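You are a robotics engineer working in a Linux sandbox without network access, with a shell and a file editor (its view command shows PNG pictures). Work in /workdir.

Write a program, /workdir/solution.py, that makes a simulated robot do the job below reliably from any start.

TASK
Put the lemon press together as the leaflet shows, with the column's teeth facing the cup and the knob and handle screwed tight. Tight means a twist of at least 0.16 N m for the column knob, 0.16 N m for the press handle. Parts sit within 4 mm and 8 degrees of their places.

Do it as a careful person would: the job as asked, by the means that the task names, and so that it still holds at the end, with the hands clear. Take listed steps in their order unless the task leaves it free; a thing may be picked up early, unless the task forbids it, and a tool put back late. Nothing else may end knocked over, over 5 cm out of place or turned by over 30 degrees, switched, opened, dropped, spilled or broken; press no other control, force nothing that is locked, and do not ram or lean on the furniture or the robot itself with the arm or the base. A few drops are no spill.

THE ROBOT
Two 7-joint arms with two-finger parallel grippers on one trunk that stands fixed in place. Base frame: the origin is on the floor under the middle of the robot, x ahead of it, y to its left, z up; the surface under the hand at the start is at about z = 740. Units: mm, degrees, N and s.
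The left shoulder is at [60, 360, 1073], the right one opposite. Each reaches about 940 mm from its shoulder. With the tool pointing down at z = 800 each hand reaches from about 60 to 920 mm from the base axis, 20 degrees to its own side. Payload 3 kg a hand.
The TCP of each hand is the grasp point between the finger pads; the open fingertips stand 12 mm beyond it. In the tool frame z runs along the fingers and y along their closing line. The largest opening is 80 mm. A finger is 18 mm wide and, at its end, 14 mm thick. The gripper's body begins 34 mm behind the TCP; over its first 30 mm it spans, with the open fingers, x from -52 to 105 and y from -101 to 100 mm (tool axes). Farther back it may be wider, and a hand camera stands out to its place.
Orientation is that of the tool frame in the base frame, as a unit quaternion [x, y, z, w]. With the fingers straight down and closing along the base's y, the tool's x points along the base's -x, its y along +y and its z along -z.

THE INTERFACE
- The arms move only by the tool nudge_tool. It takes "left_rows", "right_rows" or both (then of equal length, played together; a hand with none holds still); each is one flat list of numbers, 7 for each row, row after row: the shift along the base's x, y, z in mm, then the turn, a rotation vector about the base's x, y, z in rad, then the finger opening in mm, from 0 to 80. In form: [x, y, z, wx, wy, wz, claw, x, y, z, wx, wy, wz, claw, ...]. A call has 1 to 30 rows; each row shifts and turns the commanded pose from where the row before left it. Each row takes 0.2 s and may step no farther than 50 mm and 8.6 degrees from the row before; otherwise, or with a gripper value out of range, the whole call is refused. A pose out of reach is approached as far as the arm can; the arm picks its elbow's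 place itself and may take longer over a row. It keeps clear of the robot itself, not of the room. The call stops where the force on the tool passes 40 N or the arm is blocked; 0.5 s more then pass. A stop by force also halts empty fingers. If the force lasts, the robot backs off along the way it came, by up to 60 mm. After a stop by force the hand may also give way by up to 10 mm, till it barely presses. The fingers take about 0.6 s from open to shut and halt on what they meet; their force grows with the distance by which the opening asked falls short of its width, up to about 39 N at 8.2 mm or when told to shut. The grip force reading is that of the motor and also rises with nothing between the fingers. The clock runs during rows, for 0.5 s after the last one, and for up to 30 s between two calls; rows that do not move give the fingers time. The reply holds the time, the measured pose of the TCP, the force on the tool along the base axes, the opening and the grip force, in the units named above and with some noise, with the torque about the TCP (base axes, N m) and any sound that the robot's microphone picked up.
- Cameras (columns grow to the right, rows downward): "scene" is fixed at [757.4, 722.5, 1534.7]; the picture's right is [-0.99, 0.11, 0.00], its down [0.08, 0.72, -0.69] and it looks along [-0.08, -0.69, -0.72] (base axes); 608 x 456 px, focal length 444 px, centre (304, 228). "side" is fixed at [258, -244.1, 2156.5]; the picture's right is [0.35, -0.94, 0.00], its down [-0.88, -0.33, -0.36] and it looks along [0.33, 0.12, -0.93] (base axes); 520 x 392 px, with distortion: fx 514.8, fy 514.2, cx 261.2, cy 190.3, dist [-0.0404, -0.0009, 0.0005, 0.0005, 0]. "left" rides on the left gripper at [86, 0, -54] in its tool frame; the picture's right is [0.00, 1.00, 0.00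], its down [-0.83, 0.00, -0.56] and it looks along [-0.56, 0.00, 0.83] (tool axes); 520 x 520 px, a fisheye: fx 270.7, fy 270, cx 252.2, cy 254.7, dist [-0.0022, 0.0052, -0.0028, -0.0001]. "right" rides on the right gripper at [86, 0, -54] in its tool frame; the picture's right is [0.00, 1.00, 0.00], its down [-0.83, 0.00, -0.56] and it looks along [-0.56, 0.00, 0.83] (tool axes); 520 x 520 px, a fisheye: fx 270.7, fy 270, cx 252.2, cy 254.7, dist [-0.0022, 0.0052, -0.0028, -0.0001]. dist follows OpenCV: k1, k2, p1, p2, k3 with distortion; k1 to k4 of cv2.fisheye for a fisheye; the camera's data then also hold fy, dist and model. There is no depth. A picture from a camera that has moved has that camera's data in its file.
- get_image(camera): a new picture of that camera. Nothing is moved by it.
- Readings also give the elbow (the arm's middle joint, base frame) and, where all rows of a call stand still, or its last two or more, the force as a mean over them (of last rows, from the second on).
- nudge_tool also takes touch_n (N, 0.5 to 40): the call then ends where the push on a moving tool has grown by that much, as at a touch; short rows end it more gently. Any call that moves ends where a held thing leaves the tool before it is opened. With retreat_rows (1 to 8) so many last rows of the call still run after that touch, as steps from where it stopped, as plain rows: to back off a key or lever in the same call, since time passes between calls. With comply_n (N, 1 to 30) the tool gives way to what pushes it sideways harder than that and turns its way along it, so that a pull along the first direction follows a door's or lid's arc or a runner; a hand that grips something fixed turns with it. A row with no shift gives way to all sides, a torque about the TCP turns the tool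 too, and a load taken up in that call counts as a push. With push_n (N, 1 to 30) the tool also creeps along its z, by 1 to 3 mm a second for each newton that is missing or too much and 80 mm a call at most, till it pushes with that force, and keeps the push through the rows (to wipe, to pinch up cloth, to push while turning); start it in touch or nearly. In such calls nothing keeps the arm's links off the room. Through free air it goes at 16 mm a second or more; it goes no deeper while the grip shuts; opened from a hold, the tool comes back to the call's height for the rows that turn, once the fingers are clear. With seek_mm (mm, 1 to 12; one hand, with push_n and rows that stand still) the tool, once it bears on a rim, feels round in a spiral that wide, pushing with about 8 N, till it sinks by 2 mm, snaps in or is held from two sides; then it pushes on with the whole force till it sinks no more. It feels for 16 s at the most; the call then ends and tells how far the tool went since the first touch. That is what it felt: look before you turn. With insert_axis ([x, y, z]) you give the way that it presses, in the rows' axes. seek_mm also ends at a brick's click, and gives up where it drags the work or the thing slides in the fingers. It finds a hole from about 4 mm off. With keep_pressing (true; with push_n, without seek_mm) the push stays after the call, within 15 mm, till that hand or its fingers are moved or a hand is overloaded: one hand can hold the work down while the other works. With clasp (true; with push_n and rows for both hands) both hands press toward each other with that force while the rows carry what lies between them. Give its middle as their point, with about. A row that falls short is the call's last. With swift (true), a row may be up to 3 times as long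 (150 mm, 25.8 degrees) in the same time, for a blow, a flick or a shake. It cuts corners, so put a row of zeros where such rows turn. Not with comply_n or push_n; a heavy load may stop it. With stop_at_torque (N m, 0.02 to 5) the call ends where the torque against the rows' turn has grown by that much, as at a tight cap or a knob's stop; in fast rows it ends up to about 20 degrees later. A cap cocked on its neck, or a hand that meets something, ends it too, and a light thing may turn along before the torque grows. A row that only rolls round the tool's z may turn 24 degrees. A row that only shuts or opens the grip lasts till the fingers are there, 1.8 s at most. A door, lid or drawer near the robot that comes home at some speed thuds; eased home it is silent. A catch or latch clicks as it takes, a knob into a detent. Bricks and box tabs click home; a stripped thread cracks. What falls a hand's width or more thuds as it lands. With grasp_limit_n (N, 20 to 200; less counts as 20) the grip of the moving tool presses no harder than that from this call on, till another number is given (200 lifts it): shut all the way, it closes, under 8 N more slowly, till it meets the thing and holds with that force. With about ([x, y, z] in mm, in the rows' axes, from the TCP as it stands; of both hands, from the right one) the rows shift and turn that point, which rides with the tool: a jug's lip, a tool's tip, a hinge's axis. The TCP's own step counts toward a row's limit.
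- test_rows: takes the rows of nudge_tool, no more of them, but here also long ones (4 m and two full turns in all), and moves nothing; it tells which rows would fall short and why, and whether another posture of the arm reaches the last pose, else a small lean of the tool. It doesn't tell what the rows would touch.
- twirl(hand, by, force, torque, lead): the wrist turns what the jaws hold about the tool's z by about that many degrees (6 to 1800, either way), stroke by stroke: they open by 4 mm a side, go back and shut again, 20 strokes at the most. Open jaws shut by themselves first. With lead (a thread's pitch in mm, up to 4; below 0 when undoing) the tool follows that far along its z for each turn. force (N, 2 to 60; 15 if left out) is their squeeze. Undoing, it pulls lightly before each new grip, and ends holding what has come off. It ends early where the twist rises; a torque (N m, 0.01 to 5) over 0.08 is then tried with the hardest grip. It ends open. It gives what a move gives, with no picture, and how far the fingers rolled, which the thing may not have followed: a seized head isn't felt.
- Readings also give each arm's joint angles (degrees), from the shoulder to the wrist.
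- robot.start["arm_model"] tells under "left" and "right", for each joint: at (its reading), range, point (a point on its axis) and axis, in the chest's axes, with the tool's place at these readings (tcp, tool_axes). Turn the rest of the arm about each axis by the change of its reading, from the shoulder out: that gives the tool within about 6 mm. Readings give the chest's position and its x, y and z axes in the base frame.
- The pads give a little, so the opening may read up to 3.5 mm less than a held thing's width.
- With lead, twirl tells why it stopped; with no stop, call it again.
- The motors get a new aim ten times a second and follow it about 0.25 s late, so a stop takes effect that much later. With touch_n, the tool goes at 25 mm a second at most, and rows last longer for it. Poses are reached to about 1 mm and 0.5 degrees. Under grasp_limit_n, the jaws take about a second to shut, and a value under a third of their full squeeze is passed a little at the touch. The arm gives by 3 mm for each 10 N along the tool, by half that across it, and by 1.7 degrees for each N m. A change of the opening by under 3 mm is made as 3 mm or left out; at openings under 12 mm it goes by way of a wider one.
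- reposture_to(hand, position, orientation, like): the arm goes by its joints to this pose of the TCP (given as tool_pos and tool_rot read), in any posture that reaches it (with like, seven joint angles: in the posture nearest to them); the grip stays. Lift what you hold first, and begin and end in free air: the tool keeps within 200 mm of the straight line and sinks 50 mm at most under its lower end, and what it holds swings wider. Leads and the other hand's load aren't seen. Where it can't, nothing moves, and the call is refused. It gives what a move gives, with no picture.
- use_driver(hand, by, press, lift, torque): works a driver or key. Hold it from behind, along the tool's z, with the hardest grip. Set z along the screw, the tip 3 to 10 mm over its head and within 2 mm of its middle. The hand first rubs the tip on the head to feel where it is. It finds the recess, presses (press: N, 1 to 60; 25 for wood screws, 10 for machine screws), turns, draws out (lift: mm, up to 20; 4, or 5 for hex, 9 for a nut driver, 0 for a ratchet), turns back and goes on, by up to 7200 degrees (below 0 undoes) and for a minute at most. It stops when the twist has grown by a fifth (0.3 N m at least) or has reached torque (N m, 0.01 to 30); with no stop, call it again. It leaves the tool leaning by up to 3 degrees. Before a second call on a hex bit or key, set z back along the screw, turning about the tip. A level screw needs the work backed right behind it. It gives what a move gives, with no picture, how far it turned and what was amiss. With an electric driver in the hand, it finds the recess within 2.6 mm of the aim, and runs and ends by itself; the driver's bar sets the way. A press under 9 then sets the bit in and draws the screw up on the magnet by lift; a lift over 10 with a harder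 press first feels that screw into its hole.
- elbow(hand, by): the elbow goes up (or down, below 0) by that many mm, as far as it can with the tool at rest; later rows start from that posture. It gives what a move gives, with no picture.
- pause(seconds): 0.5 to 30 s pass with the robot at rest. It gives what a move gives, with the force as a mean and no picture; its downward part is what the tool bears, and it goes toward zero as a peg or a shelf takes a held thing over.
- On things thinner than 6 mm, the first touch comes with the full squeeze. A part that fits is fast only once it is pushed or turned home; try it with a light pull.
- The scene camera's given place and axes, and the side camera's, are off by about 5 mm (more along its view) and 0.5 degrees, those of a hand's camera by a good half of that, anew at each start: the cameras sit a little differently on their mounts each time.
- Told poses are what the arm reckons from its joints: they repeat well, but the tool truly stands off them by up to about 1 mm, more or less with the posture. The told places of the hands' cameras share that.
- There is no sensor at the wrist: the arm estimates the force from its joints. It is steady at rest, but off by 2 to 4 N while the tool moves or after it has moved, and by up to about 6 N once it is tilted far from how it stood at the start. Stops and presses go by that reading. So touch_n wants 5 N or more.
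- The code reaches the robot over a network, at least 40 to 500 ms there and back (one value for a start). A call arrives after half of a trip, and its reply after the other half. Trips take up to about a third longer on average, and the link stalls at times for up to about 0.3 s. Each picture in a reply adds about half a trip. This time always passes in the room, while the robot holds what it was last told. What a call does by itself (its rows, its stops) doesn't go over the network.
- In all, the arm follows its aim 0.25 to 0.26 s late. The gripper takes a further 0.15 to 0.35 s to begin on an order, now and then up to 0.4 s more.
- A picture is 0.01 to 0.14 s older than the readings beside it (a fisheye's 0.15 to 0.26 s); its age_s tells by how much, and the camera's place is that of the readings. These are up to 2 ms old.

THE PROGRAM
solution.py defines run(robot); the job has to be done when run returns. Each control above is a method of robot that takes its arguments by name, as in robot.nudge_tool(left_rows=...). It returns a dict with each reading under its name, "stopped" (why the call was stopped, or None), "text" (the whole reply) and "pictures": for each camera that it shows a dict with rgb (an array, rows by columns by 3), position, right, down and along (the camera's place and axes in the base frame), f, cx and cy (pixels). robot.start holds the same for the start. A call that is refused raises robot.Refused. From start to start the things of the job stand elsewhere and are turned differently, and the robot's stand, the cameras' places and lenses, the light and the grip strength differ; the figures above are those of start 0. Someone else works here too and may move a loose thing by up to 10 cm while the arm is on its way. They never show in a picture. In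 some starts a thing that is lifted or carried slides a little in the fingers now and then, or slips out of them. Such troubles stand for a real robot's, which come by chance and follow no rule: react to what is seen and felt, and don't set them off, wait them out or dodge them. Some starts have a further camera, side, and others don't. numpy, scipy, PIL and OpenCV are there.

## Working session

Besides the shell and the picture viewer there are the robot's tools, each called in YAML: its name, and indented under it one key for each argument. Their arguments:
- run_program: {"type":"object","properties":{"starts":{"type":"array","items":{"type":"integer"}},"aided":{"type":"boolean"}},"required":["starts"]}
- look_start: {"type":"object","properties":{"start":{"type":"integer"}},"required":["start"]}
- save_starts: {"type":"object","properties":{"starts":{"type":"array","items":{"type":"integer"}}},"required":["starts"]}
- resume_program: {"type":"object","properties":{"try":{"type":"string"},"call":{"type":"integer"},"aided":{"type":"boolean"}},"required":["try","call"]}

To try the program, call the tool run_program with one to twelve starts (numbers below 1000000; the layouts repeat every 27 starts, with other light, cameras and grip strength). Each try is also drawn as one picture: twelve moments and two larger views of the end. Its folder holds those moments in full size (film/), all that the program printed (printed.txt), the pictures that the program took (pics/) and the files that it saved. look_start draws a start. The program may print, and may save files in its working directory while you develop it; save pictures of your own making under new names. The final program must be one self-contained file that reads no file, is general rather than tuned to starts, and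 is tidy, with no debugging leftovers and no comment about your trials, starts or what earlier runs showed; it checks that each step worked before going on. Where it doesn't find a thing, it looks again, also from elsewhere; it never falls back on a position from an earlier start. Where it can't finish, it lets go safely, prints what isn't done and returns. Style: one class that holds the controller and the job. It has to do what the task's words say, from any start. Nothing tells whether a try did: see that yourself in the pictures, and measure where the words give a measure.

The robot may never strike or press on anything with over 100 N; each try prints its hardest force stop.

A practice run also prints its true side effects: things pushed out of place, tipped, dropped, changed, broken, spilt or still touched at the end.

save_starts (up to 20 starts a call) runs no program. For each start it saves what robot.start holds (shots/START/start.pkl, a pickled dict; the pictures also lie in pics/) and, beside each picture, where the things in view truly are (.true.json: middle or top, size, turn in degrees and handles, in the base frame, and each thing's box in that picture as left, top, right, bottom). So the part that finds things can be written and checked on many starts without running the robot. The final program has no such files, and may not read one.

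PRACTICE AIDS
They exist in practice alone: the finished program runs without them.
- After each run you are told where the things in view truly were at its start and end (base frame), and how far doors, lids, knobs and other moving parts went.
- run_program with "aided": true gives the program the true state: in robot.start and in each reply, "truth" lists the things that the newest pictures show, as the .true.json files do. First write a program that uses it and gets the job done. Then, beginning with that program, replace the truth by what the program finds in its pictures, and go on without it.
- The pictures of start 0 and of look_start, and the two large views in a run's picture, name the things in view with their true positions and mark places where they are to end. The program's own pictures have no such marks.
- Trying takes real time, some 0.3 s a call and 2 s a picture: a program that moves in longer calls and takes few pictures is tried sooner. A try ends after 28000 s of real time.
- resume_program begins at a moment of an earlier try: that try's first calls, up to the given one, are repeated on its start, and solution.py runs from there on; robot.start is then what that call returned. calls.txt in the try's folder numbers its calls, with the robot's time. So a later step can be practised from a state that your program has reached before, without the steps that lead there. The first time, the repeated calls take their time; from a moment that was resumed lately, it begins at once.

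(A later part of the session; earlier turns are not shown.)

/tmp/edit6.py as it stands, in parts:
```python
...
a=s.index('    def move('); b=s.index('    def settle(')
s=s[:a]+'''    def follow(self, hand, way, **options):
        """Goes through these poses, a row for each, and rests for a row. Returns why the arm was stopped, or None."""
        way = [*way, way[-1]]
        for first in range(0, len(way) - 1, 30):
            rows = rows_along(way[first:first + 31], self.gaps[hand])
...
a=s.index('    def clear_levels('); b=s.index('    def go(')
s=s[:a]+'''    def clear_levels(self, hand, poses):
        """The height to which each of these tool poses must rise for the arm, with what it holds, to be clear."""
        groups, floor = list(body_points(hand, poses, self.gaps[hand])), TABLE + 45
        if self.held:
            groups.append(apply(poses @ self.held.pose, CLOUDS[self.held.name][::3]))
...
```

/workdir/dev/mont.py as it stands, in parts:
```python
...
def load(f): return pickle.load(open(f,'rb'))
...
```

```bash
cd /workdir; cat lg.sh at.sh; grep -n "!!\|next_plan\|JOLT" runs/047_start85/log.txt | cut -c1-220; tail -30 runs/047_start85/printed.txt
```

```text
#!/bin/bash
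# lg.sh run from to [all]
d=$(ls -d /workdir/runs/*$1* | tail -1)
if [ -n "$4" ]; then awk -v a=$2 -v b=$3 '$1>=a && $1<=b' $d/log.txt; else awk -v a=$2 -v b=$3 '$1>=a && $1<=b' $d/log.txt | grep -v "\. nudge.*q7=[-0-9.]* *$" | grep -v "reposture\|repos \|park\|make_way\|let_go"; fi | sed 's/  */ /g; s/stopped in row/row/; s/the force on the tool changed by as much as was asked.*/TOUCH/; s/\(feasible \[<[^>]*>\).*\(= .*\)/\1 \2/' | sed "s/ E\[[^]]*\] Q\[[^]]*\]//" | cut -c1-${W:-200}
#!/bin/bash
# at.sh run pattern before after [all] [nth]
d=$(ls -d /workdir/runs/*$1* | tail -1)
n=$(grep "$2" $d/log.txt | sed -n "${6:-1}p" | awk '{print $1}')
/workdir/lg.sh $1 $((n-$3)) $((n+$4)) $5 | grep -v "feasible\|> p\|> lower\|hindr\|2 0.30 0.01"
49:  23   37.8 next_plan  = <foot left cost 0.2 goal(700.0,22.0,740.0 y-80.0 t0.0) hold(-0.0,0.0,55.0 y-0.0 t0.0)>  cpu15
102:  49  106.5 next_plan  = <cup left cost 0.0 goal(631.3,9.8,753.0 y-35.1 t0.3) hold(0.0,0.0,40.0 y15.0 t0.0)> 
164:  88  164.2 next_plan  = <column left cost 0.1 goal(700.6,21.7,753.0 y-80.4 t0.3) hold(-0.0,-0.0,176.0 y-0.0 t0.0)> 
226: 127  224.0 next_plan  = <arm left cost 1.2 goal(700.0,22.1,835.3 y-80.4 t0.4) hold(41.0,-70.0,14.0 y-90.0 t0.0)> 
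288: 167  288.4 next_plan  = <funnel right cost 3.7 goal(631.9,10.5,811.8 y-80.3 t1.8) hold(54.0,-0.0,46.0 y180.0 t12.0)> 
359: 214  354.8 next_plan  = <strainer left cost 7.8 goal(631.6,10.1,849.9 y-4.8 t1.9) hold(0.0,0.0,24.0 y-30.0 t24.0)> 
421: 252  413.8 next_plan  = <spring left cost 10.2 goal(699.5,22.6,880.2 y-20.2 t0.2) hold(0.0,-0.0,33.0 y-45.0 t24.0)> 
447: 265  437.7     !! the spring slipped out of the fingers
498: 298  489.3 next_plan  = <spring left cost 6.1 goal(700.4,22.7,880.3 y-34.9 t0.2) hold(0.0,-0.0,33.0 y-135.0 t12.0)> 
537: 320  539.1     JOLT@320[ 4. -5. -1.]
561: 336  562.8 next_plan  = <head right cost 2.1 goal(698.8,22.4,896.6 y-79.7 t0.2) hold(-0.0,-36.0,37.0 y-90.0 t0.0)> 
631: 381  645.2 next_plan  = <knob right cost 0.8 goal(698.8,22.0,949.2 y40.2 t0.2) hold(-0.0,0.0,16.0 y105.0 t0.0)> 
901: 602 1055.0 next_plan  = <knob right cost 2.6 goal(705.0,-150.0,740.0 y30.0 t0.0) hold(0.0,0.0,16.0 y75.0 t0.0)>  cpu11
967: 640 1329.4 next_plan  = <head right cost 2.4 goal(730.0,-275.0,740.0 y-90.0 t0.0) hold(0.0,-36.0,37.0 y90.0 t0.0)>  cpu7
1026: 674 1382.0 next_plan  = <strainer left cost 10.6 goal(655.0,175.0,740.0 y-60.0 t0.0) hold(0.0,0.0,24.0 y-60.0 t0.0)>  cpu4
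1081: 703 1426.8 next_plan  = <funnel right cost 6.6 goal(633.6,10.2,811.9 y-79.5 t2.0) hold(54.0,0.0,46.0 y180.0 t24.0)> 
1148: 744 1487.5 next_plan  = <strainer left cost 3.4 goal(631.4,9.5,849.5 y-48.9 t1.9) hold(-0.0,-0.0,24.0 y15.0 t12.0)> 
1210: 783 1545.6 next_plan  = <head right cost 0.8 goal(699.1,22.2,896.6 y-79.7 t0.2) hold(0.0,-36.0,37.0 y90.0 t0.0)> 
1276: 825 1605.4 next_plan  = <knob right cost 0.7 goal(700.2,22.4,949.9 y40.1 t0.2) hold(0.0,-0.0,16.0 y105.0 t0.0)> 
1377: 895 1736.0     JOLT@895[-1.  5.  0.]
1545:1045 2008.9 next_plan  = <handle left cost 0.3 goal(705.4,-18.2,939.6 y-125.1 t2.0) hold(0.0,0.0,100.0 y120.0 t0.0)> 
1569:1056 2038.4     !! the handle slipped out of the fingers
1617:1089 2092.0 next_plan  = <handle left cost 3.4 goal(705.0,-18.7,939.5 y129.5 t2.0) hold(-0.0,-0.0,100.0 y-135.0 t0.0)> 
1737:1161 2201.8     !! the handle does not go down
1739:1182 2201.8 next_plan  = None 
1741:1203 2201.8 next_plan  = None 
1743:1224 2201.8 next_plan  = None 
Looking again: the spring slipped out of the fingers.
Looking again: the handle slipped out of the fingers.
Looking again: the handle does not go down.
Stopped: there is no way to fit the handle. Not fitted: handle.
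calls 1232 wall 1809s aside:foot | !!@265 | JOLT@320[ 4. -5. -1.] | aside:knob | aside:head | aside:strainer | JOLT@895[-1.  5.  0.] | !!@1056 | !!@1161
```

```bash
cd /workdir; W=260 ./lg.sh 047_start85 1040 1232 | cut -c1-260
```

```text
1044 2008.9 fit m0.83 s0.51 d[0.1 0.1 1.9] r[-0.2 -0.6 0. ]
1044 2008.9 locate knob [v1032 v1034 v1038 v1040 v1042] [1.50 1.50 2 2] 16 = 0.83 (698.9,22.3,943.7 y40.1 t0.7) ERR(0.8,0.2,1.5 y130) truetilt 1 z942.0
1044 2008.9 > take_stock [v1032 v1034 v1038 v1040 v1042]
1044 2008.9 find_on_press funnel [v1032 v1034 v1038 v1040 v1042] = m0.76 s0.29(630.6,10.1,811.1 y-79.2 t1.7) 
1044 2008.9 find_on_press strainer [v1032 v1034 v1038 v1040 v1042] = m0.68 s0.34(629.5,9.9,849.1 y-79.2 t1.7) cpu11
1044 2008.9 < take_stock = None cup column arm spring head funnel strainer knob cpu12
1044 2008.9 < carry_out = None cpu14
1044 2008.9 hindrances handle = [] 
1045 2008.9 feasible [<handle left cost 0.3 goal(705.4,-18.2,939.6 y-125.1 t2.0) hold(0.0,0.0,100.0 y120.0 t0.0)> = <handle left cost 0.3 goal(705.4,-18.2,939.6 y-125.1 t2.0) hold(0.0,0.0,100.0 y120.0 t0.0)> 
1045 2008.9 next_plan = <handle left cost 0.3 goal(705.4,-18.2,939.6 y-125.1 t2.0) hold(0.0,0.0,100.0 y120.0 t0.0)> 
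1045 2008.9 > carry_out <handle left cost 0.3 goal(705.4,-18.2,939.6 y-125.1 t2.0) hold(0.0,0.0,100.0 y120.0 t0.0)>
1045 2008.9 > grasp <handle left cost 0.3 goal(705.4,-18.2,939.6 y-125.1 t2.0) hold(0.0,0.0,100.0 y120.0 t0.0)>
1047 2025.3 > watch v1047
1047 2025.3 fit m0.76 s0.17 d[1.3 0.3 0. ] r[0. 0. 0.1]
1047 2025.3 fit m0.86 s0.94 d[-0.7 -0.3 -0. ] r[0. 0. 0.2]
1047 2025.3 < watch = None 
1048 2025.3 fit m0.83 s0.74 d[-0.5 -0.4 0. ] r[-0.1 -0. 0. ]
1048 2025.3 locate handle [v1048] [4 0.30 0.30 3] 20 = 0.83 (756.7,272.9,776.3 y-102.4 t0.1) ERR(0.8,-0.1,0.3 y-0) truetilt 0 z776.0
1050 2029.5 . nudge l (756.7,272.1,876.5 y17.7 t0.3) g46.8/0 F[-0.6, 0.1, 0.4] T[-0.05, -0.01, 0.04] q7=27.4 {'touch_n': 8} 
1052 2031.8 < grasp = None 
1052 2031.8 > lift <handle left cost 0.3 goal(705.4,-18.2,939.6 y-125.1 t2.0) hold(0.0,0.0,100.0 y120.0 t0.0)>
1054 2033.5 fit m0.81 s0.69 d[ 0.6 -0. -0.2] r[ 0.1 -0.4 -0. ]
1054 2033.5 fit m0.82 s0.69 d[ 0.8 -0. -0.3] r[ 0.1 -0.5 0. ]
1054 2033.5 locate_held [v1054] = None inhand [ 0.1 0. 99.7] world(756.7,272.8,798.1 y-102.5 t0.3) ERR(0.4,-0.2,1.0 y-1) truetilt 0 z797.0
1054 2033.5 < lift = None 
1054 2033.5 > lower <handle left cost 0.3 goal(705.4,-18.2,939.6 y-125.1 t2.0) hold(0.0,0.0,100.0 y120.0 t0.0)>
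1055 2036.8 . nudge l (722.5,74.5,1050.5 y3.9 t1.0) g0.0/18 F[-0.1, 0.9, -0.2] T[-0.04, 0.02, 0.05] q7=30.6 STOP row 12 (left hand): the held thing left the tool; the commanded pose is now the measured one heard: thud
1056 2038.4 . pause l (722.3,74.5,1050.9 y4.0 t1.0) g0.0/18 F[0.0, 0.7, 0.4] T[-0.05, 0.06, 0.03] q7=30.6 {'seconds': 1} 
1056 2038.4 !! the handle slipped out of the fingers
1058 2042.9 > survey 0
1088 2092.0 fit m0.65 s0.51 d[ 0.5 -0.3 0.1] r[ 0. -0. 0.]
1088 2092.0 locate leaflet [v1076 v1086 v1073 v1079] [6 0.30 0.01 4] 18 = 0.65 (948.1,-264.0,740.6 y-89.7 t0.0) ERR(0.9,-1.0,0.6 y-1) truetilt 0 z740.0
1088 2092.0 fit m0.64 s0.40 d[ 0.4 -0.2 -0.1] r[ 0. -0. -0.4]
1088 2092.0 locate foot [v1081 v1083 v1066 v1086] [6 0.30 0.01 4] 18 = 0.64 (701.0,21.1,740.4 y-80.5 t0.4) ERR(0.6,-0.0,-0.1 y-0) truetilt 0 z740.0
1088 2092.0 fit m0.84 s0.93 d[ 0.3 -0.1 0.2] r[ 0. -0. 0.1]
1088 2092.0 locate block [v1064 v1062 v1060 v1081] [6 0.30 0.01 4] 18 = 0.84 (765.4,311.2,740.5 y-102.3 t0.0) ERR(0.4,-0.8,0.5 y-0) truetilt 0 z740.0
1088 2092.0 find_in_block handle [v1060 v1062 v1064 v1066 v1071 v1073 v1076 v1079] = m0.22 s0.77(772.7,350.3,776.3 y77.7 t4.3) 
1088 2092.0 find_on_press handle [v1081 v1083 v1066 v1086] = m0.33 s0.35(705.5,-16.8,934.9 y-80.5 t5.2) 
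1088 2092.0 locate handle [v1081 v1066 v1083 v1086] [2 0.30 0.01 2] 4 = 0.83 (729.1,96.4,739.9 y0.0 t0.0) ERR(1.1,-0.6,-0.1 y105) truetilt 0 z740.0
1088 2092.0 search handle [arr arr] [v1060 v1062 v1064 v1066 v1071 v1073 v1076 v1079] = None (729.1,96.4,739.9 y0.0 t0.0) ERR(1.1,-0.6,-0.1 y105) truetilt 0 z740.0 cpu9
1088 2092.0 > take_stock [v1081 v1083 v1066 v1086]
1088 2092.0 find_on_press funnel [v1081 v1083 v1066 v1086] = m0.74 s0.32(630.8,9.7,811.0 y-79.0 t1.7) 
1088 2092.0 find_on_press strainer [v1081 v1083 v1066 v1086] = m0.69 s0.39(629.7,9.6,848.9 y-79.0 t1.7) cpu11
1088 2092.0 < take_stock = None cup column arm spring head knob funnel strainer cpu13
1088 2092.0 < survey = None cpu30
1088 2092.0 hindrances handle = [] 
1089 2092.0 feasible [<handle left cost 3.4 goal(705.0,-18.7,939.5 y129.5 t2.0) hold(-0.0,-0.0,100.0 y-135.0 t0.0)> = <handle left cost 3.4 goal(705.0,-18.7,939.5 y129.5 t2.0) hold(-0.0,-0.0,100.0 y-135.0 t0.0)> 
1089 2092.0 next_plan = <handle left cost 3.4 goal(705.0,-18.7,939.5 y129.5 t2.0) hold(-0.0,-0.0,100.0 y-135.0 t0.0)> 
1089 2092.0 > carry_out <handle left cost 3.4 goal(705.0,-18.7,939.5 y129.5 t2.0) hold(-0.0,-0.0,100.0 y-135.0 t0.0)>
1089 2092.0 > grasp <handle left cost 3.4 goal(705.0,-18.7,939.5 y129.5 t2.0) hold(-0.0,-0.0,100.0 y-135.0 t0.0)>
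1092 2120.4 > watch v1092
1092 2120.4 fit m0.58 s0.42 d[-1.1 -1.4 -0. ] r[-0. 0. 0.2]
1092 2120.4 fit m0.91 s0.52 d[-0.4 -0.4 0. ] r[ 0. 0. -0.]
1092 2120.4 fit m0.71 s0.79 d[-1.4 0.4 0. ] r[ 0. 0. -0.]
1092 2120.4 < watch = None 
1094 2122.0 fit m0.75 s0.81 d[-1.3 0.6 0. ] r[ 0. 0. -0.]
1094 2122.0 locate handle [v1094] [4 0.30 0.30 3] 20 = 0.75 (727.8,97.0,740.0 y-0.0 t0.0) ERR(-0.2,0.0,-0.0 y105) truetilt 0 z740.0
1098 2128.0 . nudge l (727.8,97.5,839.7 y-135.2 t0.2) g47.0/0 F[-1.0, 0.3, 0.9] T[-0.06, -0.19, 0.06] q7=-107.7 {'touch_n': 8} 
1099 2129.8 < grasp = None 
1099 2129.8 > lift <handle left cost 3.4 goal(705.0,-18.7,939.5 y129.5 t2.0) hold(-0.0,-0.0,100.0 y-135.0 t0.0)>
1101 2131.4 fit m0.52 s0.69 d[ 0.4 -0.1 -0.2] r[ 0.4 1.3 -0. ]
1101 2131.4 fit m0.60 s0.68 d[ 1.5 -0.1 5.4] r[ 0.3 -0.9 0.1]
1101 2131.4 locate_held [v1101] = None inhand [ -0.2 -0.5 105.2] world(726.4,97.8,756.6 y-0.1 t1.0) ERR(0.3,0.3,11.5 y108) truetilt 1 z745.0
1101 2131.4 < lift = None 
1101 2131.4 > lower <handle left cost 3.4 goal(705.0,-18.7,939.5 y129.5 t2.0) hold(-0.0,-0.0,100.0 y-135.0 t0.0)>
1109 2143.7 fit m0.47 s0.68 d[0. 0.1 0.1] r[ 0.3 -0.2 0. ]
1109 2143.7 fit m0.66 s0.73 d[3.8 0.2 9. ] r[ 0.5 -4.6 0.2]
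1109 2143.7 locate_held [v1104 v1106 v1109] = None inhand [ -4.7 -1.1 113.9] world(709.3,-19.2,952.9 y129.3 t6.7) ERR(0.7,0.6,2.9 y108) truetilt 1 z949.0
1109 2143.7 fit m0.68 s0.63 d[-1.1 0.4 0.4] r[0.1 0.1 0.6]
1109 2143.7 locate head [v1104 v1106 v1109] [1.50 0.80 0.70 1.20] = 0.68 (699.8,23.0,899.1 y-79.9 t2.1) ERR(0.5,0.4,1.3 y0) truetilt 2 z894.0
1114 2150.2 . nudge l (707.2,-19.1,1061.2 y-4.5 t3.3) g24.6/27 F[-0.9, 0.5, 0.1] T[-0.12, -0.1, -0.06] q7=25.1 {'touch_n': 7} STOP row 5 (left hand): TOUCH
1115 2151.9 . pause l (707.2,-18.9,1061.3 y-4.5 t3.4) g24.6/26 F[-1.0, 0.6, 0.3] T[-0.06, -0.1, -0.03] q7=25.1 {'seconds': 1} 
1116 2151.9 fit m0.63 s0.73 d[-0.3 -0. 0.9] r[-0. -0.3 -0. ]
1116 2151.9 fit m0.63 s0.72 d[ 0.2 0.2 -0.4] r[0.1 0. 0.1]
1116 2151.9 locate_held [v1116] = None inhand [ -5.6 -1.1 114.7] world(706.1,-18.4,946.4 y130.2 t2.4) ERR(0.7,-0.3,2.1 y108) truetilt 3 z944.0
1120 2155.8 fit m0.63 s0.73 d[-0.2 0. 0.2] r[-0. 0.1 0. ]
1120 2155.8 fit m0.64 s0.73 d[-0.7 0. 0.5] r[-0.1 0.3 -0. ]
1120 2155.8 locate_held [v1120] = None inhand [ -5.7 -1. 115. ] world(706.1,-17.5,961.3 y130.6 t2.3) ERR(0.8,-0.5,2.0 y108) truetilt 3 z959.0
1120 2155.8 fit m0.68 s0.59 d[ 1.7 -1.6 0.5] r[-0.5 -0.5 0.9]
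1120 2155.8 locate head [v1120] [1.50 0.80 0.70 1.20] = 0.68 (698.5,21.0,899.6 y-79.0 t1.7) ERR(-1.4,-1.0,3.7 y1) truetilt 3 z893.0
1122 2159.1 . nudge l (707.4,-18.7,1061.1 y-3.6 t4.1) g24.6/26 F[-0.6, 0.4, 1.7] T[0.01, -0.16, -0.14] q7=25.9 {'touch_n': 7} STOP row 5 (left hand): TOUCH
1123 2160.7 . pause l (707.3,-18.6,1061.2 y-3.6 t4.2) g24.6/26 F[-0.8, 0.5, 1.6] T[-0.02, -0.16, -0.13] q7=25.9 {'seconds': 1} 
1124 2160.7 fit m0.68 s0.72 d[-0.2 -0.1 0.2] r[-0. -0. -0.]
1124 2160.7 fit m0.69 s0.72 d[-0.6 -0. 0.5] r[0. 0.2 0. ]
1124 2160.7 locate_held [v1124] = None inhand [ -6. -1.1 115.2] world(705.0,-18.9,945.9 y131.1 t1.6) ERR(1.4,-0.5,1.7 y108) truetilt 4 z944.0
1128 2164.7 fit m0.66 s0.72 d[-0.2 -0.1 0.1] r[-0.1 0.1 -0. ]
1128 2164.7 fit m0.66 s0.72 d[-0.6 -0.1 0.3] r[-0.1 0.4 -0. ]
1128 2164.7 locate_held [v1128] = None inhand [ -5.9 -1. 115.3] world(704.6,-19.1,962.3 y131.1 t1.5) ERR(1.2,0.3,2.1 y108) truetilt 4 z960.0
1128 2164.7 fit m0.70 s0.57 d[ 0.4 -0.3 0.4] r[-0.5 -0.4 -0.1]
1128 2164.7 locate head [v1128] [1.50 0.80 0.70 1.20] = 0.70 (698.3,20.5,900.1 y-79.1 t1.6) ERR(-1.5,-1.1,4.8 y1) truetilt 3 z893.0
1130 2167.9 . nudge l (709.5,-17.7,1061.3 y-3.6 t4.2) g24.6/26 F[-0.5, -0.2, 0.2] T[0.02, -0.21, 0.03] q7=25.6 {'touch_n': 7} STOP row 6 (left hand): TOUCH
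1131 2169.6 . pause l (709.5,-17.8,1061.3 y-3.6 t4.2) g24.6/26 F[-0.8, 0.2, 0.5] T[0.02, -0.19, 0.02] q7=25.6 {'seconds': 1} 
1132 2169.6 fit m0.66 s0.73 d[-0.4 -0.1 -0.7] r[-0. 0.4 -0. ]
1132 2169.6 fit m0.69 s0.72 d[-0.2 0. 0.2] r[0.1 0.1 0. ]
1132 2169.6 locate_held [v1132] = None inhand [ -5.4 -1. 114.6] world(706.6,-19.8,946.7 y131.2 t1.5) ERR(1.7,-0.6,2.4 y108) truetilt 4 z944.0
1137 2174.4 fit m0.63 s0.72 d[0.3 0. 0.7] r[-0. -0.2 0. ]
1137 2174.4 fit m0.61 s0.72 d[ 1. -0.3 -0.3] r[-0.3 -0.4 -0.2]
1137 2174.4 locate_held [v1137] = None inhand [ -5.7 -1. 115.3] world(705.5,-18.2,962.0 y130.8 t2.0) ERR(0.6,-0.5,1.7 y108) truetilt 3 z960.0
1137 2174.4 fit m0.70 s0.58 d[ 0.3 0.1 -0. ] r[ 0. -0. 0.1]
1137 2174.4 locate head [v1137] [1.50 0.80 0.70 1.20] = 0.70 (698.4,20.3,900.0 y-79.0 t1.6) ERR(-1.3,-0.4,4.7 y1) truetilt 3 z893.0
1139 2177.6 . nudge l (706.6,-17.6,1061.0 y-3.6 t4.0) g24.6/26 F[0.5, -0.3, 2.6] T[0.06, -0.04, -0.06] q7=25.7 {'touch_n': 7} STOP row 6 (left hand): TOUCH
1140 2179.3 . pause l (706.6,-17.6,1061.1 y-3.6 t4.2) g24.6/26 F[0.2, 0.0, 2.1] T[0.03, -0.01, -0.07] q7=25.7 {'seconds': 1} 
1141 2179.3 fit m0.65 s0.73 d[-0.4 -0. -0.7] r[-0. 0.3 -0. ]
1141 2179.3 fit m0.69 s0.72 d[-0.2 -0. 0.3] r[-0. 0. -0.]
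1141 2179.3 locate_held [v1141] = None inhand [ -5.3 -1. 114.6] world(703.6,-19.5,946.5 y131.2 t1.4) ERR(1.8,-0.4,2.3 y108) truetilt 4 z944.0
1145 2183.2 fit m0.64 s0.72 d[ 0.3 -0. 0.8] r[-0. -0.3 -0. ]
1145 2183.2 fit m0.60 s0.73 d[-3.2 0. -1.2] r[-0. 4.7 -0. ]
1145 2183.2 locate_held [v1145] = None inhand [ -5.7 -0.9 115.3] world(705.5,-19.4,962.1 y130.7 t1.8) ERR(0.9,-0.6,1.8 y108) truetilt 3 z960.0
1145 2183.2 fit m0.71 s0.57 d[0.5 0.2 0.1] r[ 0.1 -0.1 -0.4]
1145 2183.2 locate head [v1145] [1.50 0.80 0.70 1.20] = 0.71 (698.8,19.8,900.1 y-79.4 t1.8) ERR(-1.2,-0.6,4.5 y1) truetilt 3 z893.0
1148 2187.5 . nudge l (707.6,-17.0,1061.2 y-4.1 t3.6) g24.6/26 F[-0.1, -0.4, 1.1] T[0.05, 0.0, 0.01] q7=25.2 {'touch_n': 7} STOP row 6 (left hand): TOUCH
1149 2189.2 . pause l (707.5,-17.0,1061.2 y-4.1 t3.6) g24.6/26 F[-0.1, -0.3, 1.1] T[0.06, 0.0, 0.0] q7=25.2 {'seconds': 1} 
1150 2189.2 fit m0.66 s0.73 d[-0. 0. 0.1] r[0.1 0. 0. ]
1150 2189.2 fit m0.66 s0.72 d[-0.1 0.1 0.2] r[0.1 0.1 0.1]
1150 2189.2 locate_held [v1150] = None inhand [ -5.7 -1. 115.4] world(705.9,-19.1,945.7 y130.6 t2.1) ERR(1.2,0.2,1.3 y108) truetilt 3 z944.0
1155 2194.2 fit m0.63 s0.72 d[-0.1 -0.1 -0. ] r[-0.1 0.1 -0. ]
1155 2194.2 fit m0.65 s0.72 d[-0.3 -0.1 0.1] r[-0.1 0.2 -0. ]
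1155 2194.2 locate_held [v1155] = None inhand [ -5.6 -0.8 115.4] world(705.1,-19.9,962.6 y130.6 t1.9) ERR(1.6,0.2,1.3 y108) truetilt 4 z961.0
1155 2194.2 fit m0.71 s0.56 d[-0.1 0.1 0.1] r[-0.2 -0.1 -0.1]
1155 2194.2 locate head [v1155] [1.50 0.80 0.70 1.20] = 0.71 (698.9,19.9,900.2 y-79.5 t1.8) ERR(-1.0,-0.4,4.9 y1) truetilt 3 z893.0
1158 2198.5 . nudge l (708.0,-19.0,1061.0 y-4.6 t3.7) g24.6/26 F[-1.0, -1.1, 0.7] T[0.15, -0.25, 0.03] q7=24.9 {'touch_n': 7} STOP row 6 (left hand): TOUCH
1159 2200.2 . pause l (707.9,-19.0,1061.1 y-4.6 t3.7) g24.6/26 F[-1.1, -1.2, 0.8] T[0.17, -0.29, 0.01] q7=24.9 {'seconds': 1} 
1160 2200.2 fit m0.67 s0.72 d[-0. 0.1 0.1] r[ 0.1 -0.1 0. ]
1160 2200.2 fit m0.67 s0.72 d[-0.1 0.1 0.1] r[ 0.1 -0.1 0.1]
1160 2200.2 locate_held [v1160] = None inhand [ -5.7 -1. 115.5] world(706.1,-21.1,945.5 y130.1 t2.0) ERR(1.5,-0.8,1.2 y108) truetilt 3 z944.0
1161 2201.8 !! the handle does not go down
1182 2201.8 feasible [<handle left cost 5.8 goal(705.0,175.0,740.0 y150.0 t0.0) hold(-3.6,-3.5,115.5 y-134.7 t5.3)> = None 
1182 2201.8 next_plan = None 
1203 2201.8 feasible [<handle left cost 5.8 goal(705.0,175.0,740.0 y150.0 t0.0) hold(-3.6,-3.5,115.5 y-134.7 t5.3)> = None 
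1203 2201.8 next_plan = None 
1224 2201.8 feasible [<handle left cost 5.8 goal(705.0,175.0,740.0 y150.0 t0.0) hold(-3.6,-3.5,115.5 y-134.7 t5.3)> = None 
1224 2201.8 next_plan = None 
1225 2221.6 . nudge l (708.2,-19.1,1060.8 y-4.1 t3.7) g24.6/26 F[-0.7, -0.1, 0.5] T[0.05, -0.23, 0.02] q7=25.4 {'touch_n': 7} STOP row 5 (left hand): TOUCH
1226 2223.3 . pause l (708.2,-19.0,1060.9 y-4.1 t3.7) g24.6/26 F[-0.7, 0.1, 0.4] T[0.02, -0.22, 0.04] q7=25.4 {'seconds': 1} 
1228 2226.3 . nudge l (708.2,-18.9,1060.9 y-4.1 t3.7) g26.0/0 F[-1.0, 0.3, 0.3] T[0.02, -0.22, 0.0] q7=25.4 heard: thud, thud
```

```bash
cd /workdir; ls runs/047_start85 | grep -v "^v0\|^v1" ; cat dev/rp.py; cat dev/hook.py
```

```text
calls.txt
film
film.png
log.txt
pics
printed.txt
solution.py
from eng import *
import time
np.set_printoptions(suppress=True,precision=2,linewidth=200)
def rd(run): return sorted(glob.glob(f'/workdir/runs/*{run}'))[-1]
def RV(run,n):
    d=load(f'{rd(run)}/v{n:04d}.pkl'); v=Record(**d['view']); v.rgb=v.rgb.astype(np.float32); v.id=f'{run[-7:]},{n}'; v.state=d; v.truth=d['truth']; return v
def JOB(v):
    J=LemonPressJob(Record(start={})); d=v.state; J.poses=dict(d['poses']); J.held=d['held']; J.mounts=d['mounts']; J.riders=d['riders']; J.fitted=J.riders['foot']; J.table=d['table']; J.site=d['site']; return J
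def show(v,name,pose=None,S=500,pad=15):
    J=JOB(v)
    if pose is None: pose=v.tool@J.held.pose if J.held and J.held.name==name else J.poses[name]
    return overlay(v,[(placed(SHAPES[name],pose),J.blockers(v,name))],S,pad)
if __name__=='__main__':
    ims=[]
    for a in sys.argv[2:]:
        run,n,name=a.split(','); v=RV(run,int(n))
        ims.append(lab(cv2.resize(v.rgb[:,:,::-1].astype(np.uint8),(500,500)),v.id) if name=='raw' else show(v,name))
    mont(ims,int(sys.argv[1]),'/workdir/v.png')


# ================= DEV HOOK
import pickle as _pk, time as _time, traceback as _tb, copy as _copy
_NAMES=dict(foot='press foot',cup='juice cup',column='toothed column',arm='ring arm',funnel='juice funnel',strainer='strainer cone',spring='return spring',head='press head',knob='column knob',handle='press handle',block='drying block',leaflet='press leaflet')
_OFF={'foot':(0,45),'arm':(0,49),'funnel':(-11.5,0),'head':(-10.5,43.5)}
_S=Record(f=None,depth=0,n=0,truth={},job=None,short=[])
def _log(t):
    if _S.f is None: _S.f=open('log.txt','w')
    _S.f.write(f"{_S.n:4d} {_S.job.readings['clock']:6.1f} "+'  '*_S.depth+t+'\n'); _S.f.flush()
def _p(p): return f"({p[0,3]:.1f},{p[1,3]:.1f},{p[2,3]:.1f} y{yaw_of(p):.1f} t{tilt_of(p):.1f})"
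def _tp(p):
    q=p@inverse(DOWN); return f"({p[0,3]:.1f},{p[1,3]:.1f},{p[2,3]:.1f} y{yaw_of(q):.1f} t{tilt_of(q):.1f})"
def _a(a):
    if isinstance(a,np.ndarray): return (_p(a) if a[2,2]>0 else _tp(a)) if a.shape==(4,4) else 'arr'
    if isinstance(a,Record):
        if hasattr(a,'hold'): return f"<{a.name} {a.hand} cost {a.cost:.1f} goal{_p(a.goal)} hold{_tp(a.hold)}>"
        if hasattr(a,'rgb'): return f'v{a.id}'
        if hasattr(a,'match'): return f"m{a.match:.2f} s{a.seen:.2f}"+(_p(a.pose) if hasattr(a,'pose') else '')
        return 'rec'
    if isinstance(a,(list,tuple)): return '['+' '.join(_a(x) for x in a[:8])+']'
    if isinstance(a,dict): return 'dict'
    if isinstance(a,float): return f'{a:.2f}'
    return str(a)
def _err(n,p):
    t=_S.truth.get(_NAMES[n])
    if not t: return ''
    tp=standing(*t['centre'][:2],t['foot_top_z'][0],t['yaw'])@frame((*_OFF.get(n,(0,0)),0))
    c=CLOUDS[n]; mid=apply(p,((c.min(0)+c.max(0))/2)[None])[0]; w=apply(p,c)
    e=mid-t['centre']
    return f" ERR({e[0]:.1f},{e[1]:.1f},{w[:,2].min()-t['foot_top_z'][0]:.1f} y{wrapped(yaw_of(p)-t['yaw']):.0f}) truetilt {t['tilt']} z{t['foot_top_z'][0]}"
def _wrap(name,quiet=False):
    if not hasattr(LemonPressJob,name): return
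    f=getattr(LemonPressJob,name)
    def g(self,*a,**k):
        head=name+' '+' '.join(_a(x) for x in a)+' '.join(f' {x}={_a(y)}' for x,y in k.items())
        if not quiet: _log('> '+head)
        _S.depth+=1; t0=_time.process_time()
        try: r=f(self,*a,**k)
        except (InterruptedError,RuntimeError) as e:
            if not hasattr(e,'logged'): e.logged=1; _log(f'!! {e}'); _S.short.append(f'!!@{_S.n}')
            raise
        finally: _S.depth-=1
        extra=''
        if name in('locate','search') and a[0] in self.poses: extra=_p(self.poses[a[0]])+_err(a[0],self.poses[a[0]])
        if name=='locate_held' and self.held:
            p=self.tool(self.held.hand)@self.held.pose; extra=f"inhand {self.held.pose[:3,3].round(1)} world"+_p(p)+_err(self.held.name,p)
        if name=='take_stock': extra=' '.join(self.fitted)
        if name=='next_plan' and r and not r.base: _S.short.append(f"aside:{r.name}")
        dt=_time.process_time()-t0
        _log(('' if quiet else '< ')+(head if quiet else name)+' = '+_a(r)+' '+extra+(f' cpu{dt:.0f}' if dt>3 else ''))
        return r
    setattr(LemonPressJob,name,g)
for _n in 'survey carry_out grasp lift lower screw_down unscrew let_go park watch take_stock'.split(): _wrap(_n)
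for _n in 'locate locate_held search choose_site next_plan feasible hindrances find_on_press find_in_block'.split(): _wrap(_n,True)
_roll=LemonPressJob.roll
def _r(self,hand,axis,angle,*a):
    r=_roll(self,hand,axis,angle,*a); t=_S.truth.get(_NAMES[self.held.name])
    if angle==-2 and t: _log(f"stroke true {t['centre']} y{t['yaw']} t{t['tilt']}")
    return r
LemonPressJob.roll=_r
_fit=fit
def fit(sights,axes,spread,reach):
    r=_fit(sights,axes,spread,reach)
    if not _S.mute: m=inverse(axes)@r.motion@axes; _log(f"  fit m{r.match:.2f} s{r.seen:.2f} d{m[:3,3].round(1)} r{turn_of(m).round(1)}")
    return r
_S.mute=False
def _muted(name):
    f=getattr(LemonPressJob,name)
    def g(self,*a,**k):
        was=_S.mute; _S.mute=True
        try: return f(self,*a,**k)
        finally: _S.mute=was
    setattr(LemonPressJob,name,g)
_muted('search'); _muted('by_its_tab'); _muted('find_on_press')
_S.was=None
def _jolt():
    J=_S.job
    if 'strainer' not in J.fitted or _NAMES['strainer'] not in _S.truth: _S.was=None; return
    f,t=_S.truth[_NAMES['funnel']],_S.truth[_NAMES['strainer']]; now=np.array([f['yaw'],t['yaw'],t['tilt']])
    if _S.was is not None and abs(wrapped(now-_S.was)).max()>4: m=f'JOLT@{_S.n}{wrapped(now-_S.was)}'; _S.short.append(m); _log(m)
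    _S.was=now
class _Robot:
    def __init__(s,robot): s.r=robot; s.start=robot.start; s.Refused=robot.Refused
    def __getattr__(s,control):
        def g(**k):
            L=getattr(s.r,control)(**k); _S.n+=1
            for t in L.get('truth') or []: _S.truth[t['name']]=t
            _jolt()
            if control not in('get_image','test_rows'): _S.job.readings.update(L); _logcall(_S.job,control,k,L['stopped'],L)
            return L
        return g
def _logcall(self,control,k,r,L):
    if control!='get_image':
        h='left' if 'left_rows' in k or k.get('hand')=='left' else 'right' if 'right_rows' in k or k.get('hand')=='right' else (self.held.hand if self.held else 'left')
        o={x:y for x,y in k.items() if not x.endswith('_rows') and x!='hand'}
        sound=' '.join(l for l in L['text'].split('\n') if 'sound' in l or 'hear' in l)
        _log(f". {control[:5]} {h[0]} {_tp(self.tool(h))} g{L[h+'_finger_gap']}/{L[h+'_grip_force']:.0f} F{L[h+'_wrist_force']} T{L[h+'_torque']} E{[int(x) for x in L[h+'_elbow'][1:]]} Q{[int(x) for x in L[h+'_joint angles'][:6]]} q7={L[h+'_joint angles'][6]} {o or ''} {'STOP '+r if r else ''} {sound}"+(' TXT '+L['text'].split('\n')[0] if control=='twirl' else ''))
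        if r and 'as much as was asked' not in r and 'left the tool' not in r and control!='twirl': _S.short.append(f'STOP@{_S.n}:'+r.split('): ')[-1][:26])
_look=LemonPressJob.look
def _l(self,hand):
    v=_look(self,hand); v.id=_S.n
    _pk.dump(dict(view={**vars(v),'rgb':v.rgb.astype(np.uint8)},poses=self.poses,held=self.held,mounts=self.mounts,riders=self.riders,truth=dict(_S.truth),table=self.table,site=self.site,tries=self.tries,tightened=self.tightened,gaps=self.gaps),open(f'v{v.id:04d}.pkl','wb'))
    return v
LemonPressJob.look=_l
def run(robot):
    J=_S.job=LemonPressJob(_Robot(robot)); t0=_time.time()
    if 'PREP' in globals(): PREP(J)
    try: J.run()
    except Exception: print(_tb.format_exc()[-900:])
    bad=_S.short
    print(f"calls {_S.n} wall {_time.time()-t0:.0f}s",' | '.join(bad)[:700])
```

```bash
cd /workdir; export OMP_NUM_THREADS=1; for r in runs/047_start8[46789] runs/047_start9*; do n=$(grep "> screw_down <handle" $r/log.txt | tail -1 | awk '{print $1}'); echo $r; W=200 ./lg.sh $(basename $r) $((n-6)) $n | grep "locate\|nudge" | tail -4; done; cd dev; python3 rp.py 3 047_start85,1101,handle 047_start85,1109,handle 047_start85,1116,handle 047_start85,1120,head 047_start85,1137,head 047_start85,1160,raw
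```

```text
runs/047_start84
 626 1113.4 locate_held [v621 v623 v626] = None inhand [ -1.1 -0.1 100. ] world(691.8,-41.0,959.9 y-99.4 t2.4) ERR(1.4,0.2,0.5 y-0) truetilt 2 z959.0
 626 1113.4 locate head [v621 v623 v626] [1.50 0.80 0.70 1.20] = 0.66 (700.6,0.8,898.7 y-99.7 t2.1) ERR(0.0,1.1,0.9 y0) truetilt 2 z894.0
 628 1117.0 . nudge l (689.0,-40.3,1039.0 y-9.8 t1.3) g25.4/25 F[-3.3, 0.6, 3.5] T[0.06, -0.47, 0.02] q7=26.5 {'touch_n': 7} 
runs/047_start86
 734 1241.0 locate_held [v729 v731 v734] = None inhand [ -1.9 0. 101.2] world(728.1,-84.6,959.3 y-109.9 t1.8) ERR(0.3,0.4,-0.0 y0) truetilt 2 z959.0
 734 1241.0 locate head [v729 v731 v734] [1.50 0.80 0.70 1.20] = 0.74 (722.8,-45.3,898.9 y-80.2 t2.0) ERR(0.4,-0.5,1.4 y-0) truetilt 2 z894.0
 736 1244.4 . nudge r (725.9,-86.4,1040.3 y129.7 t2.5) g25.1/23 F[-1.1, 0.9, 4.6] T[0.08, 0.02, 0.09] q7=-101.9 {'touch_n': 7} 
runs/047_start87
 631 1064.8 locate_held [v626 v628 v631] = None inhand [ -0.6 -0.6 100.2] world(692.7,-19.7,961.0 y-115.0 t2.7) ERR(0.0,0.7,0.6 y0) truetilt 2 z960.0
 631 1064.8 locate head [v626 v628 v631] [1.50 0.80 0.70 1.20] = 0.72 (700.3,21.0,899.3 y-99.9 t2.1) ERR(-1.3,0.4,1.4 y0) truetilt 2 z894.0
 633 1068.3 . nudge l (688.6,-19.5,1038.8 y20.0 t1.5) g25.1/24 F[-1.2, 0.9, 4.9] T[-0.04, -0.18, 0.04] q7=56.1 {'touch_n': 7} 
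runs/047_start88
 641 1067.8 locate_held [v636 v638 v641] = None inhand [ -1.3 0. 100.9] world(705.0,26.6,960.0 y-125.4 t1.9) ERR(0.2,-0.3,-0.2 y-0) truetilt 1 z960.0
 641 1067.8 locate head [v636 v638 v641] [1.50 0.80 0.70 1.20] = 0.72 (699.3,66.5,898.2 y-80.8 t1.9) ERR(-1.2,0.5,0.7 y0) truetilt 2 z894.0
 645 1073.1 . nudge l (701.0,24.5,1039.6 y-5.6 t1.6) g25.1/39 F[-2.3, -0.5, 4.3] T[0.2, -0.32, -0.07] q7=26.1 {'touch_n': 7} 
runs/047_start89
 687 1144.7 locate_held [v682 v684 v687] = None inhand [-0.3 0.1 99.5] world(716.6,49.6,959.7 y-109.9 t1.5) ERR(-0.0,0.3,0.5 y0) truetilt 1 z959.0
 687 1144.7 locate head [v682 v684 v687] [1.50 0.80 0.70 1.20] = 0.68 (678.2,67.0,898.2 y-20.7 t1.7) ERR(-0.5,0.1,0.2 y0) truetilt 2 z895.0
 692 1150.6 . nudge l (716.6,47.8,1038.9 y8.9 t1.6) g25.1/31 F[2.0, 1.3, 0.5] T[-0.2, 0.41, -0.05] q7=45.2 {'touch_n': 7} STOP row 5 (left hand): TOUCH
runs/047_start90
 611 1143.7 locate_held [v606 v608 v611] = None inhand [ -1.2 0.3 100.3] world(708.7,71.6,961.7 y-109.4 t2.4) ERR(0.3,0.4,1.3 y-0) truetilt 2 z960.0
 611 1143.7 locate head [v606 v608 v611] [1.50 0.80 0.70 1.20] = 0.74 (702.1,110.5,899.4 y-80.0 t2.0) ERR(-0.2,-0.3,1.8 y0) truetilt 2 z894.0
 613 1147.5 . nudge l (704.6,67.5,1039.4 y-4.9 t1.6) g25.1/41 F[-0.2, 1.2, 2.5] T[-0.27, -0.13, -0.06] q7=23.6 {'touch_n': 7} STOP row 6 (left hand): TOUCH
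runs/047_start91
 740 1230.4 locate_held [v735 v737 v740] = None inhand [ -0.2 -0. 100.2] world(679.1,10.0,960.9 y-120.0 t2.5) ERR(0.9,0.2,0.5 y-0) truetilt 2 z960.0
 740 1230.4 locate head [v735 v737 v740] [1.50 0.80 0.70 1.20] = 0.73 (701.2,44.8,899.4 y-119.4 t2.0) ERR(0.7,0.2,1.7 y1) truetilt 2 z894.0
 745 1236.9 . nudge l (676.9,11.3,1039.8 y15.8 t1.8) g25.2/25 F[-1.6, 0.2, 4.0] T[-0.23, -0.03, -0.03] q7=49.1 {'touch_n': 7} 
runs/047_start92
 624 1028.8 locate_held [v619 v621 v624] = None inhand [ 1. 0.3 99.6] world(692.2,-23.0,961.1 y-94.6 t2.4) ERR(0.2,0.2,0.8 y0) truetilt 2 z960.0
 624 1028.8 locate head [v619 v621 v624] [1.50 0.80 0.70 1.20] = 0.74 (721.9,1.5,897.7 y-139.8 t2.0) ERR(0.0,0.0,0.3 y0) truetilt 2 z894.0
 626 1032.2 . nudge l (689.6,-21.0,1039.0 y9.5 t2.1) g25.2/26 F[-1.5, 0.2, -0.1] T[0.09, -0.15, -0.06] q7=44.1 {'touch_n': 7} STOP row 6 (left hand): TOUCH
runs/047_start93
 701 1158.0 locate_held [v696 v698 v701] = None inhand [-0.5 -0.1 99.2] world(606.9,63.2,960.4 y-35.4 t2.3) ERR(1.1,-0.1,1.2 y60) truetilt 3 z959.0
 701 1158.0 locate head [v696 v698 v701] [1.50 0.80 0.70 1.20] = 0.73 (613.0,22.6,898.5 y98.8 t2.1) ERR(0.7,-0.6,0.7 y-0) truetilt 2 z894.0
 703 1161.2 . nudge l (612.1,65.1,1039.0 y-6.2 t3.0) g25.2/39 F[-1.1, 2.8, -2.1] T[-0.2, -0.06, 0.05] q7=28.5 {'touch_n': 7} STOP row 6 (left hand): TOUCH
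runs/047_start94
 603 981.0 locate_held [v598 v600 v603] = None inhand [-0.4 0.3 99.9] world(693.1,-18.9,960.0 y-129.9 t2.6) ERR(-0.4,-0.9,0.6 y0) truetilt 2 z959.0
 603 981.0 locate head [v598 v600 v603] [1.50 0.80 0.70 1.20] = 0.74 (700.4,21.0,898.7 y-100.4 t1.9) ERR(-1.0,-0.2,1.3 y-0) truetilt 2 z894.0
 608 987.0 . nudge l (688.6,-19.3,1039.4 y-10.6 t1.7) g25.0/40 F[0.3, -1.2, -0.4] T[0.04, 0.08, -0.01] q7=29.1 {'touch_n': 7} STOP row 6 (left hand): TOUCH
runs/047_start95
 624 1063.3 locate_held [v619 v621 v624] = None inhand [-0.8 -0.5 99. ] world(691.1,-17.6,960.1 y-85.2 t2.2) ERR(-0.1,-0.2,0.8 y-0) truetilt 2 z959.0
 624 1063.3 locate head [v619 v621 v624] [1.50 0.80 0.70 1.20] = 0.73 (699.7,22.5,899.0 y-100.5 t1.8) ERR(0.3,0.3,0.8 y1) truetilt 2 z895.0
 627 1067.6 . nudge l (688.3,-18.2,1038.3 y19.3 t1.6) g25.0/38 F[-0.3, -0.8, 3.0] T[0.0, -0.03, 0.07] q7=55.2 {'touch_n': 7} 
```

View /workdir/v.png

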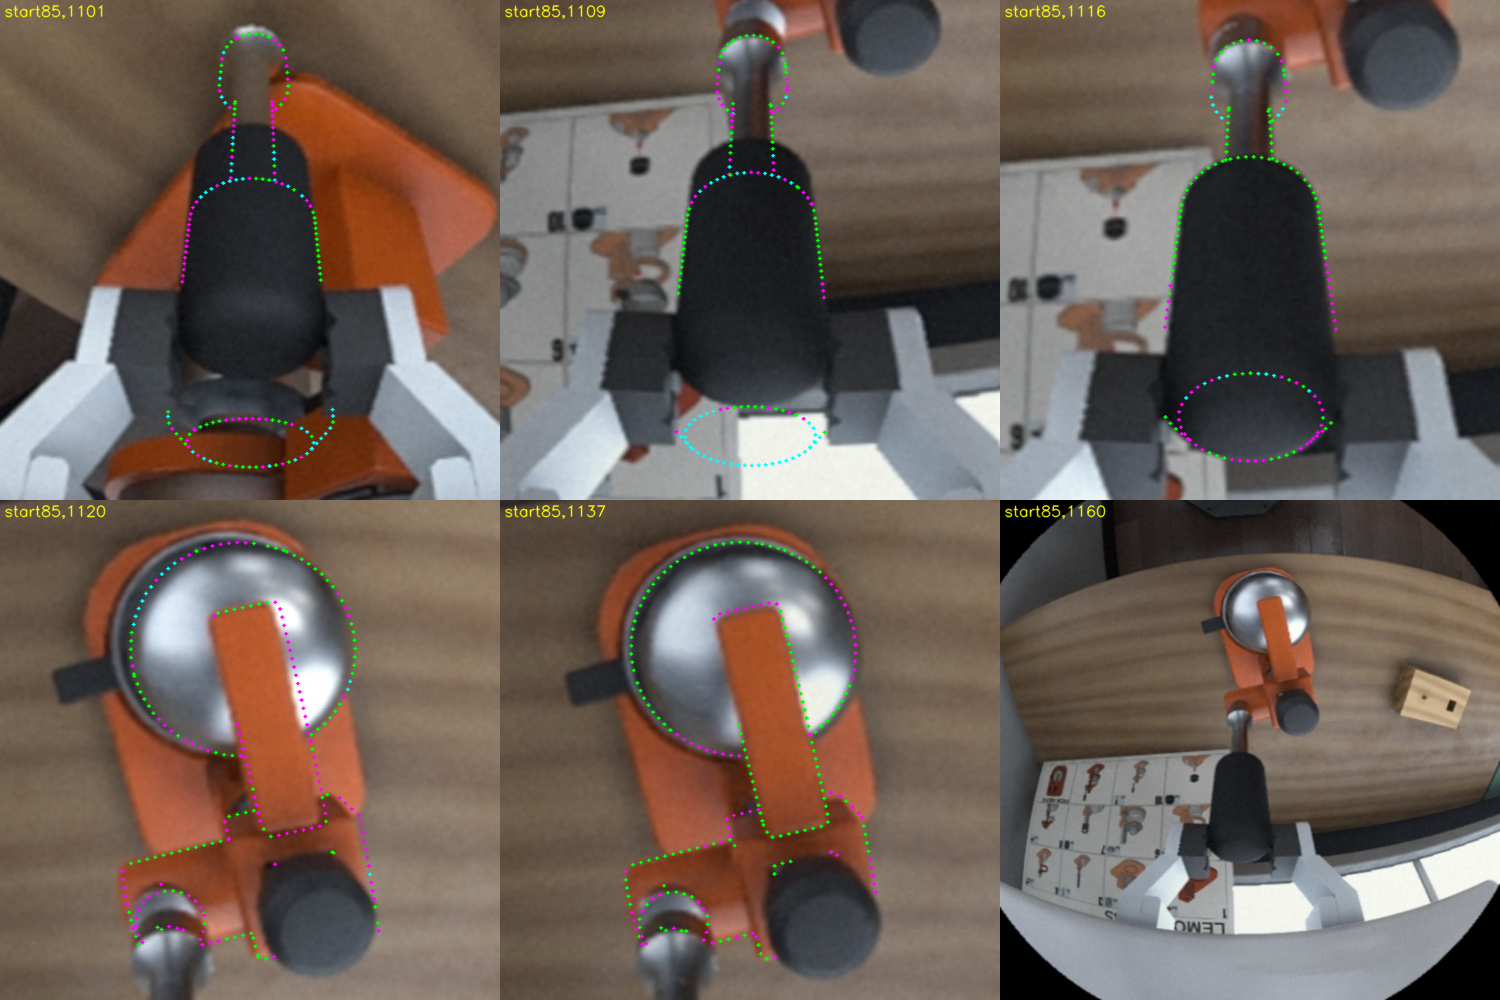

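```bash
cd /workdir; grep "find_on_press\|JOLT" runs/047_start85/log.txt | sed 's/  */ /g; s/\[v[^]]*\]//' | cut -c1-150; python3 - <<'E'
import pickle,glob,sys
sys.path.insert(0,'dev')
from rp import *
for f in sorted(glob.glob('runs/047_start85/v0*.pkl')):
    n=int(f[-8:-4])
    if n in range(200,760):
        d=load(f); t=d['truth']; a,b,c=t['juice funnel'],t['strainer cone'],t['ring arm']
        s=(a['centre'],a['yaw'],a['tilt'],b['centre'],b['tilt'],c['yaw'])
        if s!=globals().get('last'): print(n,s)
        last=s
E
```

```text
 251 413.8 find_on_press funnel  = m0.69 s0.35(633.4,9.8,811.0 y-80.2 t2.6) 
 297 489.3 find_on_press spring  = m0.34 s0.53(699.2,21.4,860.9 y-79.9 t1.9) 
 297 489.3 find_on_press funnel  = m0.72 s0.40(632.1,10.3,811.3 y-78.7 t1.8) 
 297 489.3 find_on_press strainer  = m0.65 s0.58(630.9,10.2,849.3 y-78.7 t1.8) cpu10
 320 539.1 JOLT@320[ 4. -5. -1.]
 335 562.8 find_on_press funnel  = m0.66 s0.34(634.0,9.3,811.3 y-79.7 t2.8) 
 335 562.8 find_on_press strainer  = m0.58 s0.42(632.1,9.6,849.2 y-79.7 t2.8) cpu13
 380 645.2 find_on_press funnel  = m0.65 s0.25(632.3,9.8,811.1 y-81.8 t1.7) 
 380 645.2 find_on_press strainer  = m0.61 s0.29(631.3,9.5,849.1 y-81.8 t1.7) cpu14
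 601 1055.0 find_on_press funnel  = m0.74 s0.30(631.9,10.5,811.3 y-72.2 t1.8) 
 601 1055.0 find_on_press strainer  = m0.67 s0.33(630.8,10.2,849.2 y-72.2 t1.8) cpu15
 782 1545.6 find_on_press funnel  = m0.68 s0.40(632.6,9.8,811.2 y-79.1 t1.9) 
 824 1605.4 find_on_press funnel  = m0.72 s0.34(632.1,9.5,811.3 y-78.8 t1.5) 
 824 1605.4 find_on_press strainer  = m0.64 s0.35(631.2,9.4,849.3 y-78.8 t1.5) cpu15
 895 1736.0 JOLT@895[-1. 5. 0.]
1044 2008.9 find_on_press funnel  = m0.76 s0.29(630.6,10.1,811.1 y-79.2 t1.7) 
1044 2008.9 find_on_press strainer  = m0.68 s0.34(629.5,9.9,849.1 y-79.2 t1.7) cpu11
1088 2092.0 find_on_press handle  = m0.33 s0.35(705.5,-16.8,934.9 y-80.5 t5.2) 
1088 2092.0 find_on_press funnel  = m0.74 s0.32(630.8,9.7,811.0 y-79.0 t1.7) 
1088 2092.0 find_on_press strainer  = m0.69 s0.39(629.7,9.6,848.9 y-79.0 t1.7) cpu11
200 ([634.0, -1.0, 836.0], -80.0, 2, [883.0, 117.0, 758.0], 0, -80.0)
224 ([634.0, -1.0, 836.0], -80.0, 2, [883.0, 116.0, 780.0], 0, -80.0)
227 ([634.0, -1.0, 836.0], -80.0, 2, [603.0, -31.0, 905.0], 2, -80.0)
229 ([634.0, -1.0, 836.0], -80.0, 2, [659.0, 51.0, 983.0], 2, -80.0)
232 ([634.0, -1.0, 836.0], -80.0, 2, [631.0, 11.0, 893.0], 2, -80.0)
241 ([634.0, -1.0, 836.0], -80.0, 2, [631.0, 10.0, 867.0], 2, -80.0)
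325 ([635.0, -1.0, 836.0], -73.0, 2, [632.0, 10.0, 867.0], 2, -80.0)
591 ([635.0, -1.0, 836.0], -73.0, 2, [631.0, 10.0, 867.0], 2, -80.0)
619 ([632.0, -1.0, 836.0], -82.0, 2, [630.0, 9.0, 867.0], 2, -80.0)
652 ([632.0, -2.0, 836.0], -81.0, 2, [630.0, 9.0, 867.0], 2, -80.0)
657 ([632.0, -2.0, 836.0], -82.0, 2, [630.0, 9.0, 867.0], 2, -80.0)
683 ([632.0, -2.0, 836.0], -82.0, 2, [630.0, 9.0, 888.0], 2, -80.0)
687 ([632.0, -2.0, 836.0], -82.0, 2, [655.0, 175.0, 789.0], 0, -80.0)
691 ([632.0, -2.0, 836.0], -82.0, 2, [655.0, 175.0, 758.0], 0, -80.0)
715 ([632.0, -2.0, 858.0], -81.0, 2, [655.0, 175.0, 758.0], 0, -80.0)
718 ([684.0, 7.0, 992.0], -80.0, 2, [655.0, 175.0, 758.0], 0, -80.0)
720 ([585.0, -10.0, 883.0], -79.0, 2, [655.0, 175.0, 758.0], 0, -80.0)
723 ([635.0, -1.0, 886.0], -79.0, 2, [655.0, 175.0, 758.0], 0, -80.0)
731 ([634.0, -1.0, 836.0], -79.0, 2, [655.0, 175.0, 758.0], 0, -80.0)
753 ([634.0, -1.0, 836.0], -79.0, 2, [656.0, 175.0, 780.0], 0, -80.0)
756 ([634.0, -1.0, 836.0], -79.0, 2, [602.0, -33.0, 890.0], 2, -80.0)
758 ([634.0, -1.0, 836.0], -79.0, 2, [659.0, 51.0, 983.0], 2, -80.0)
```

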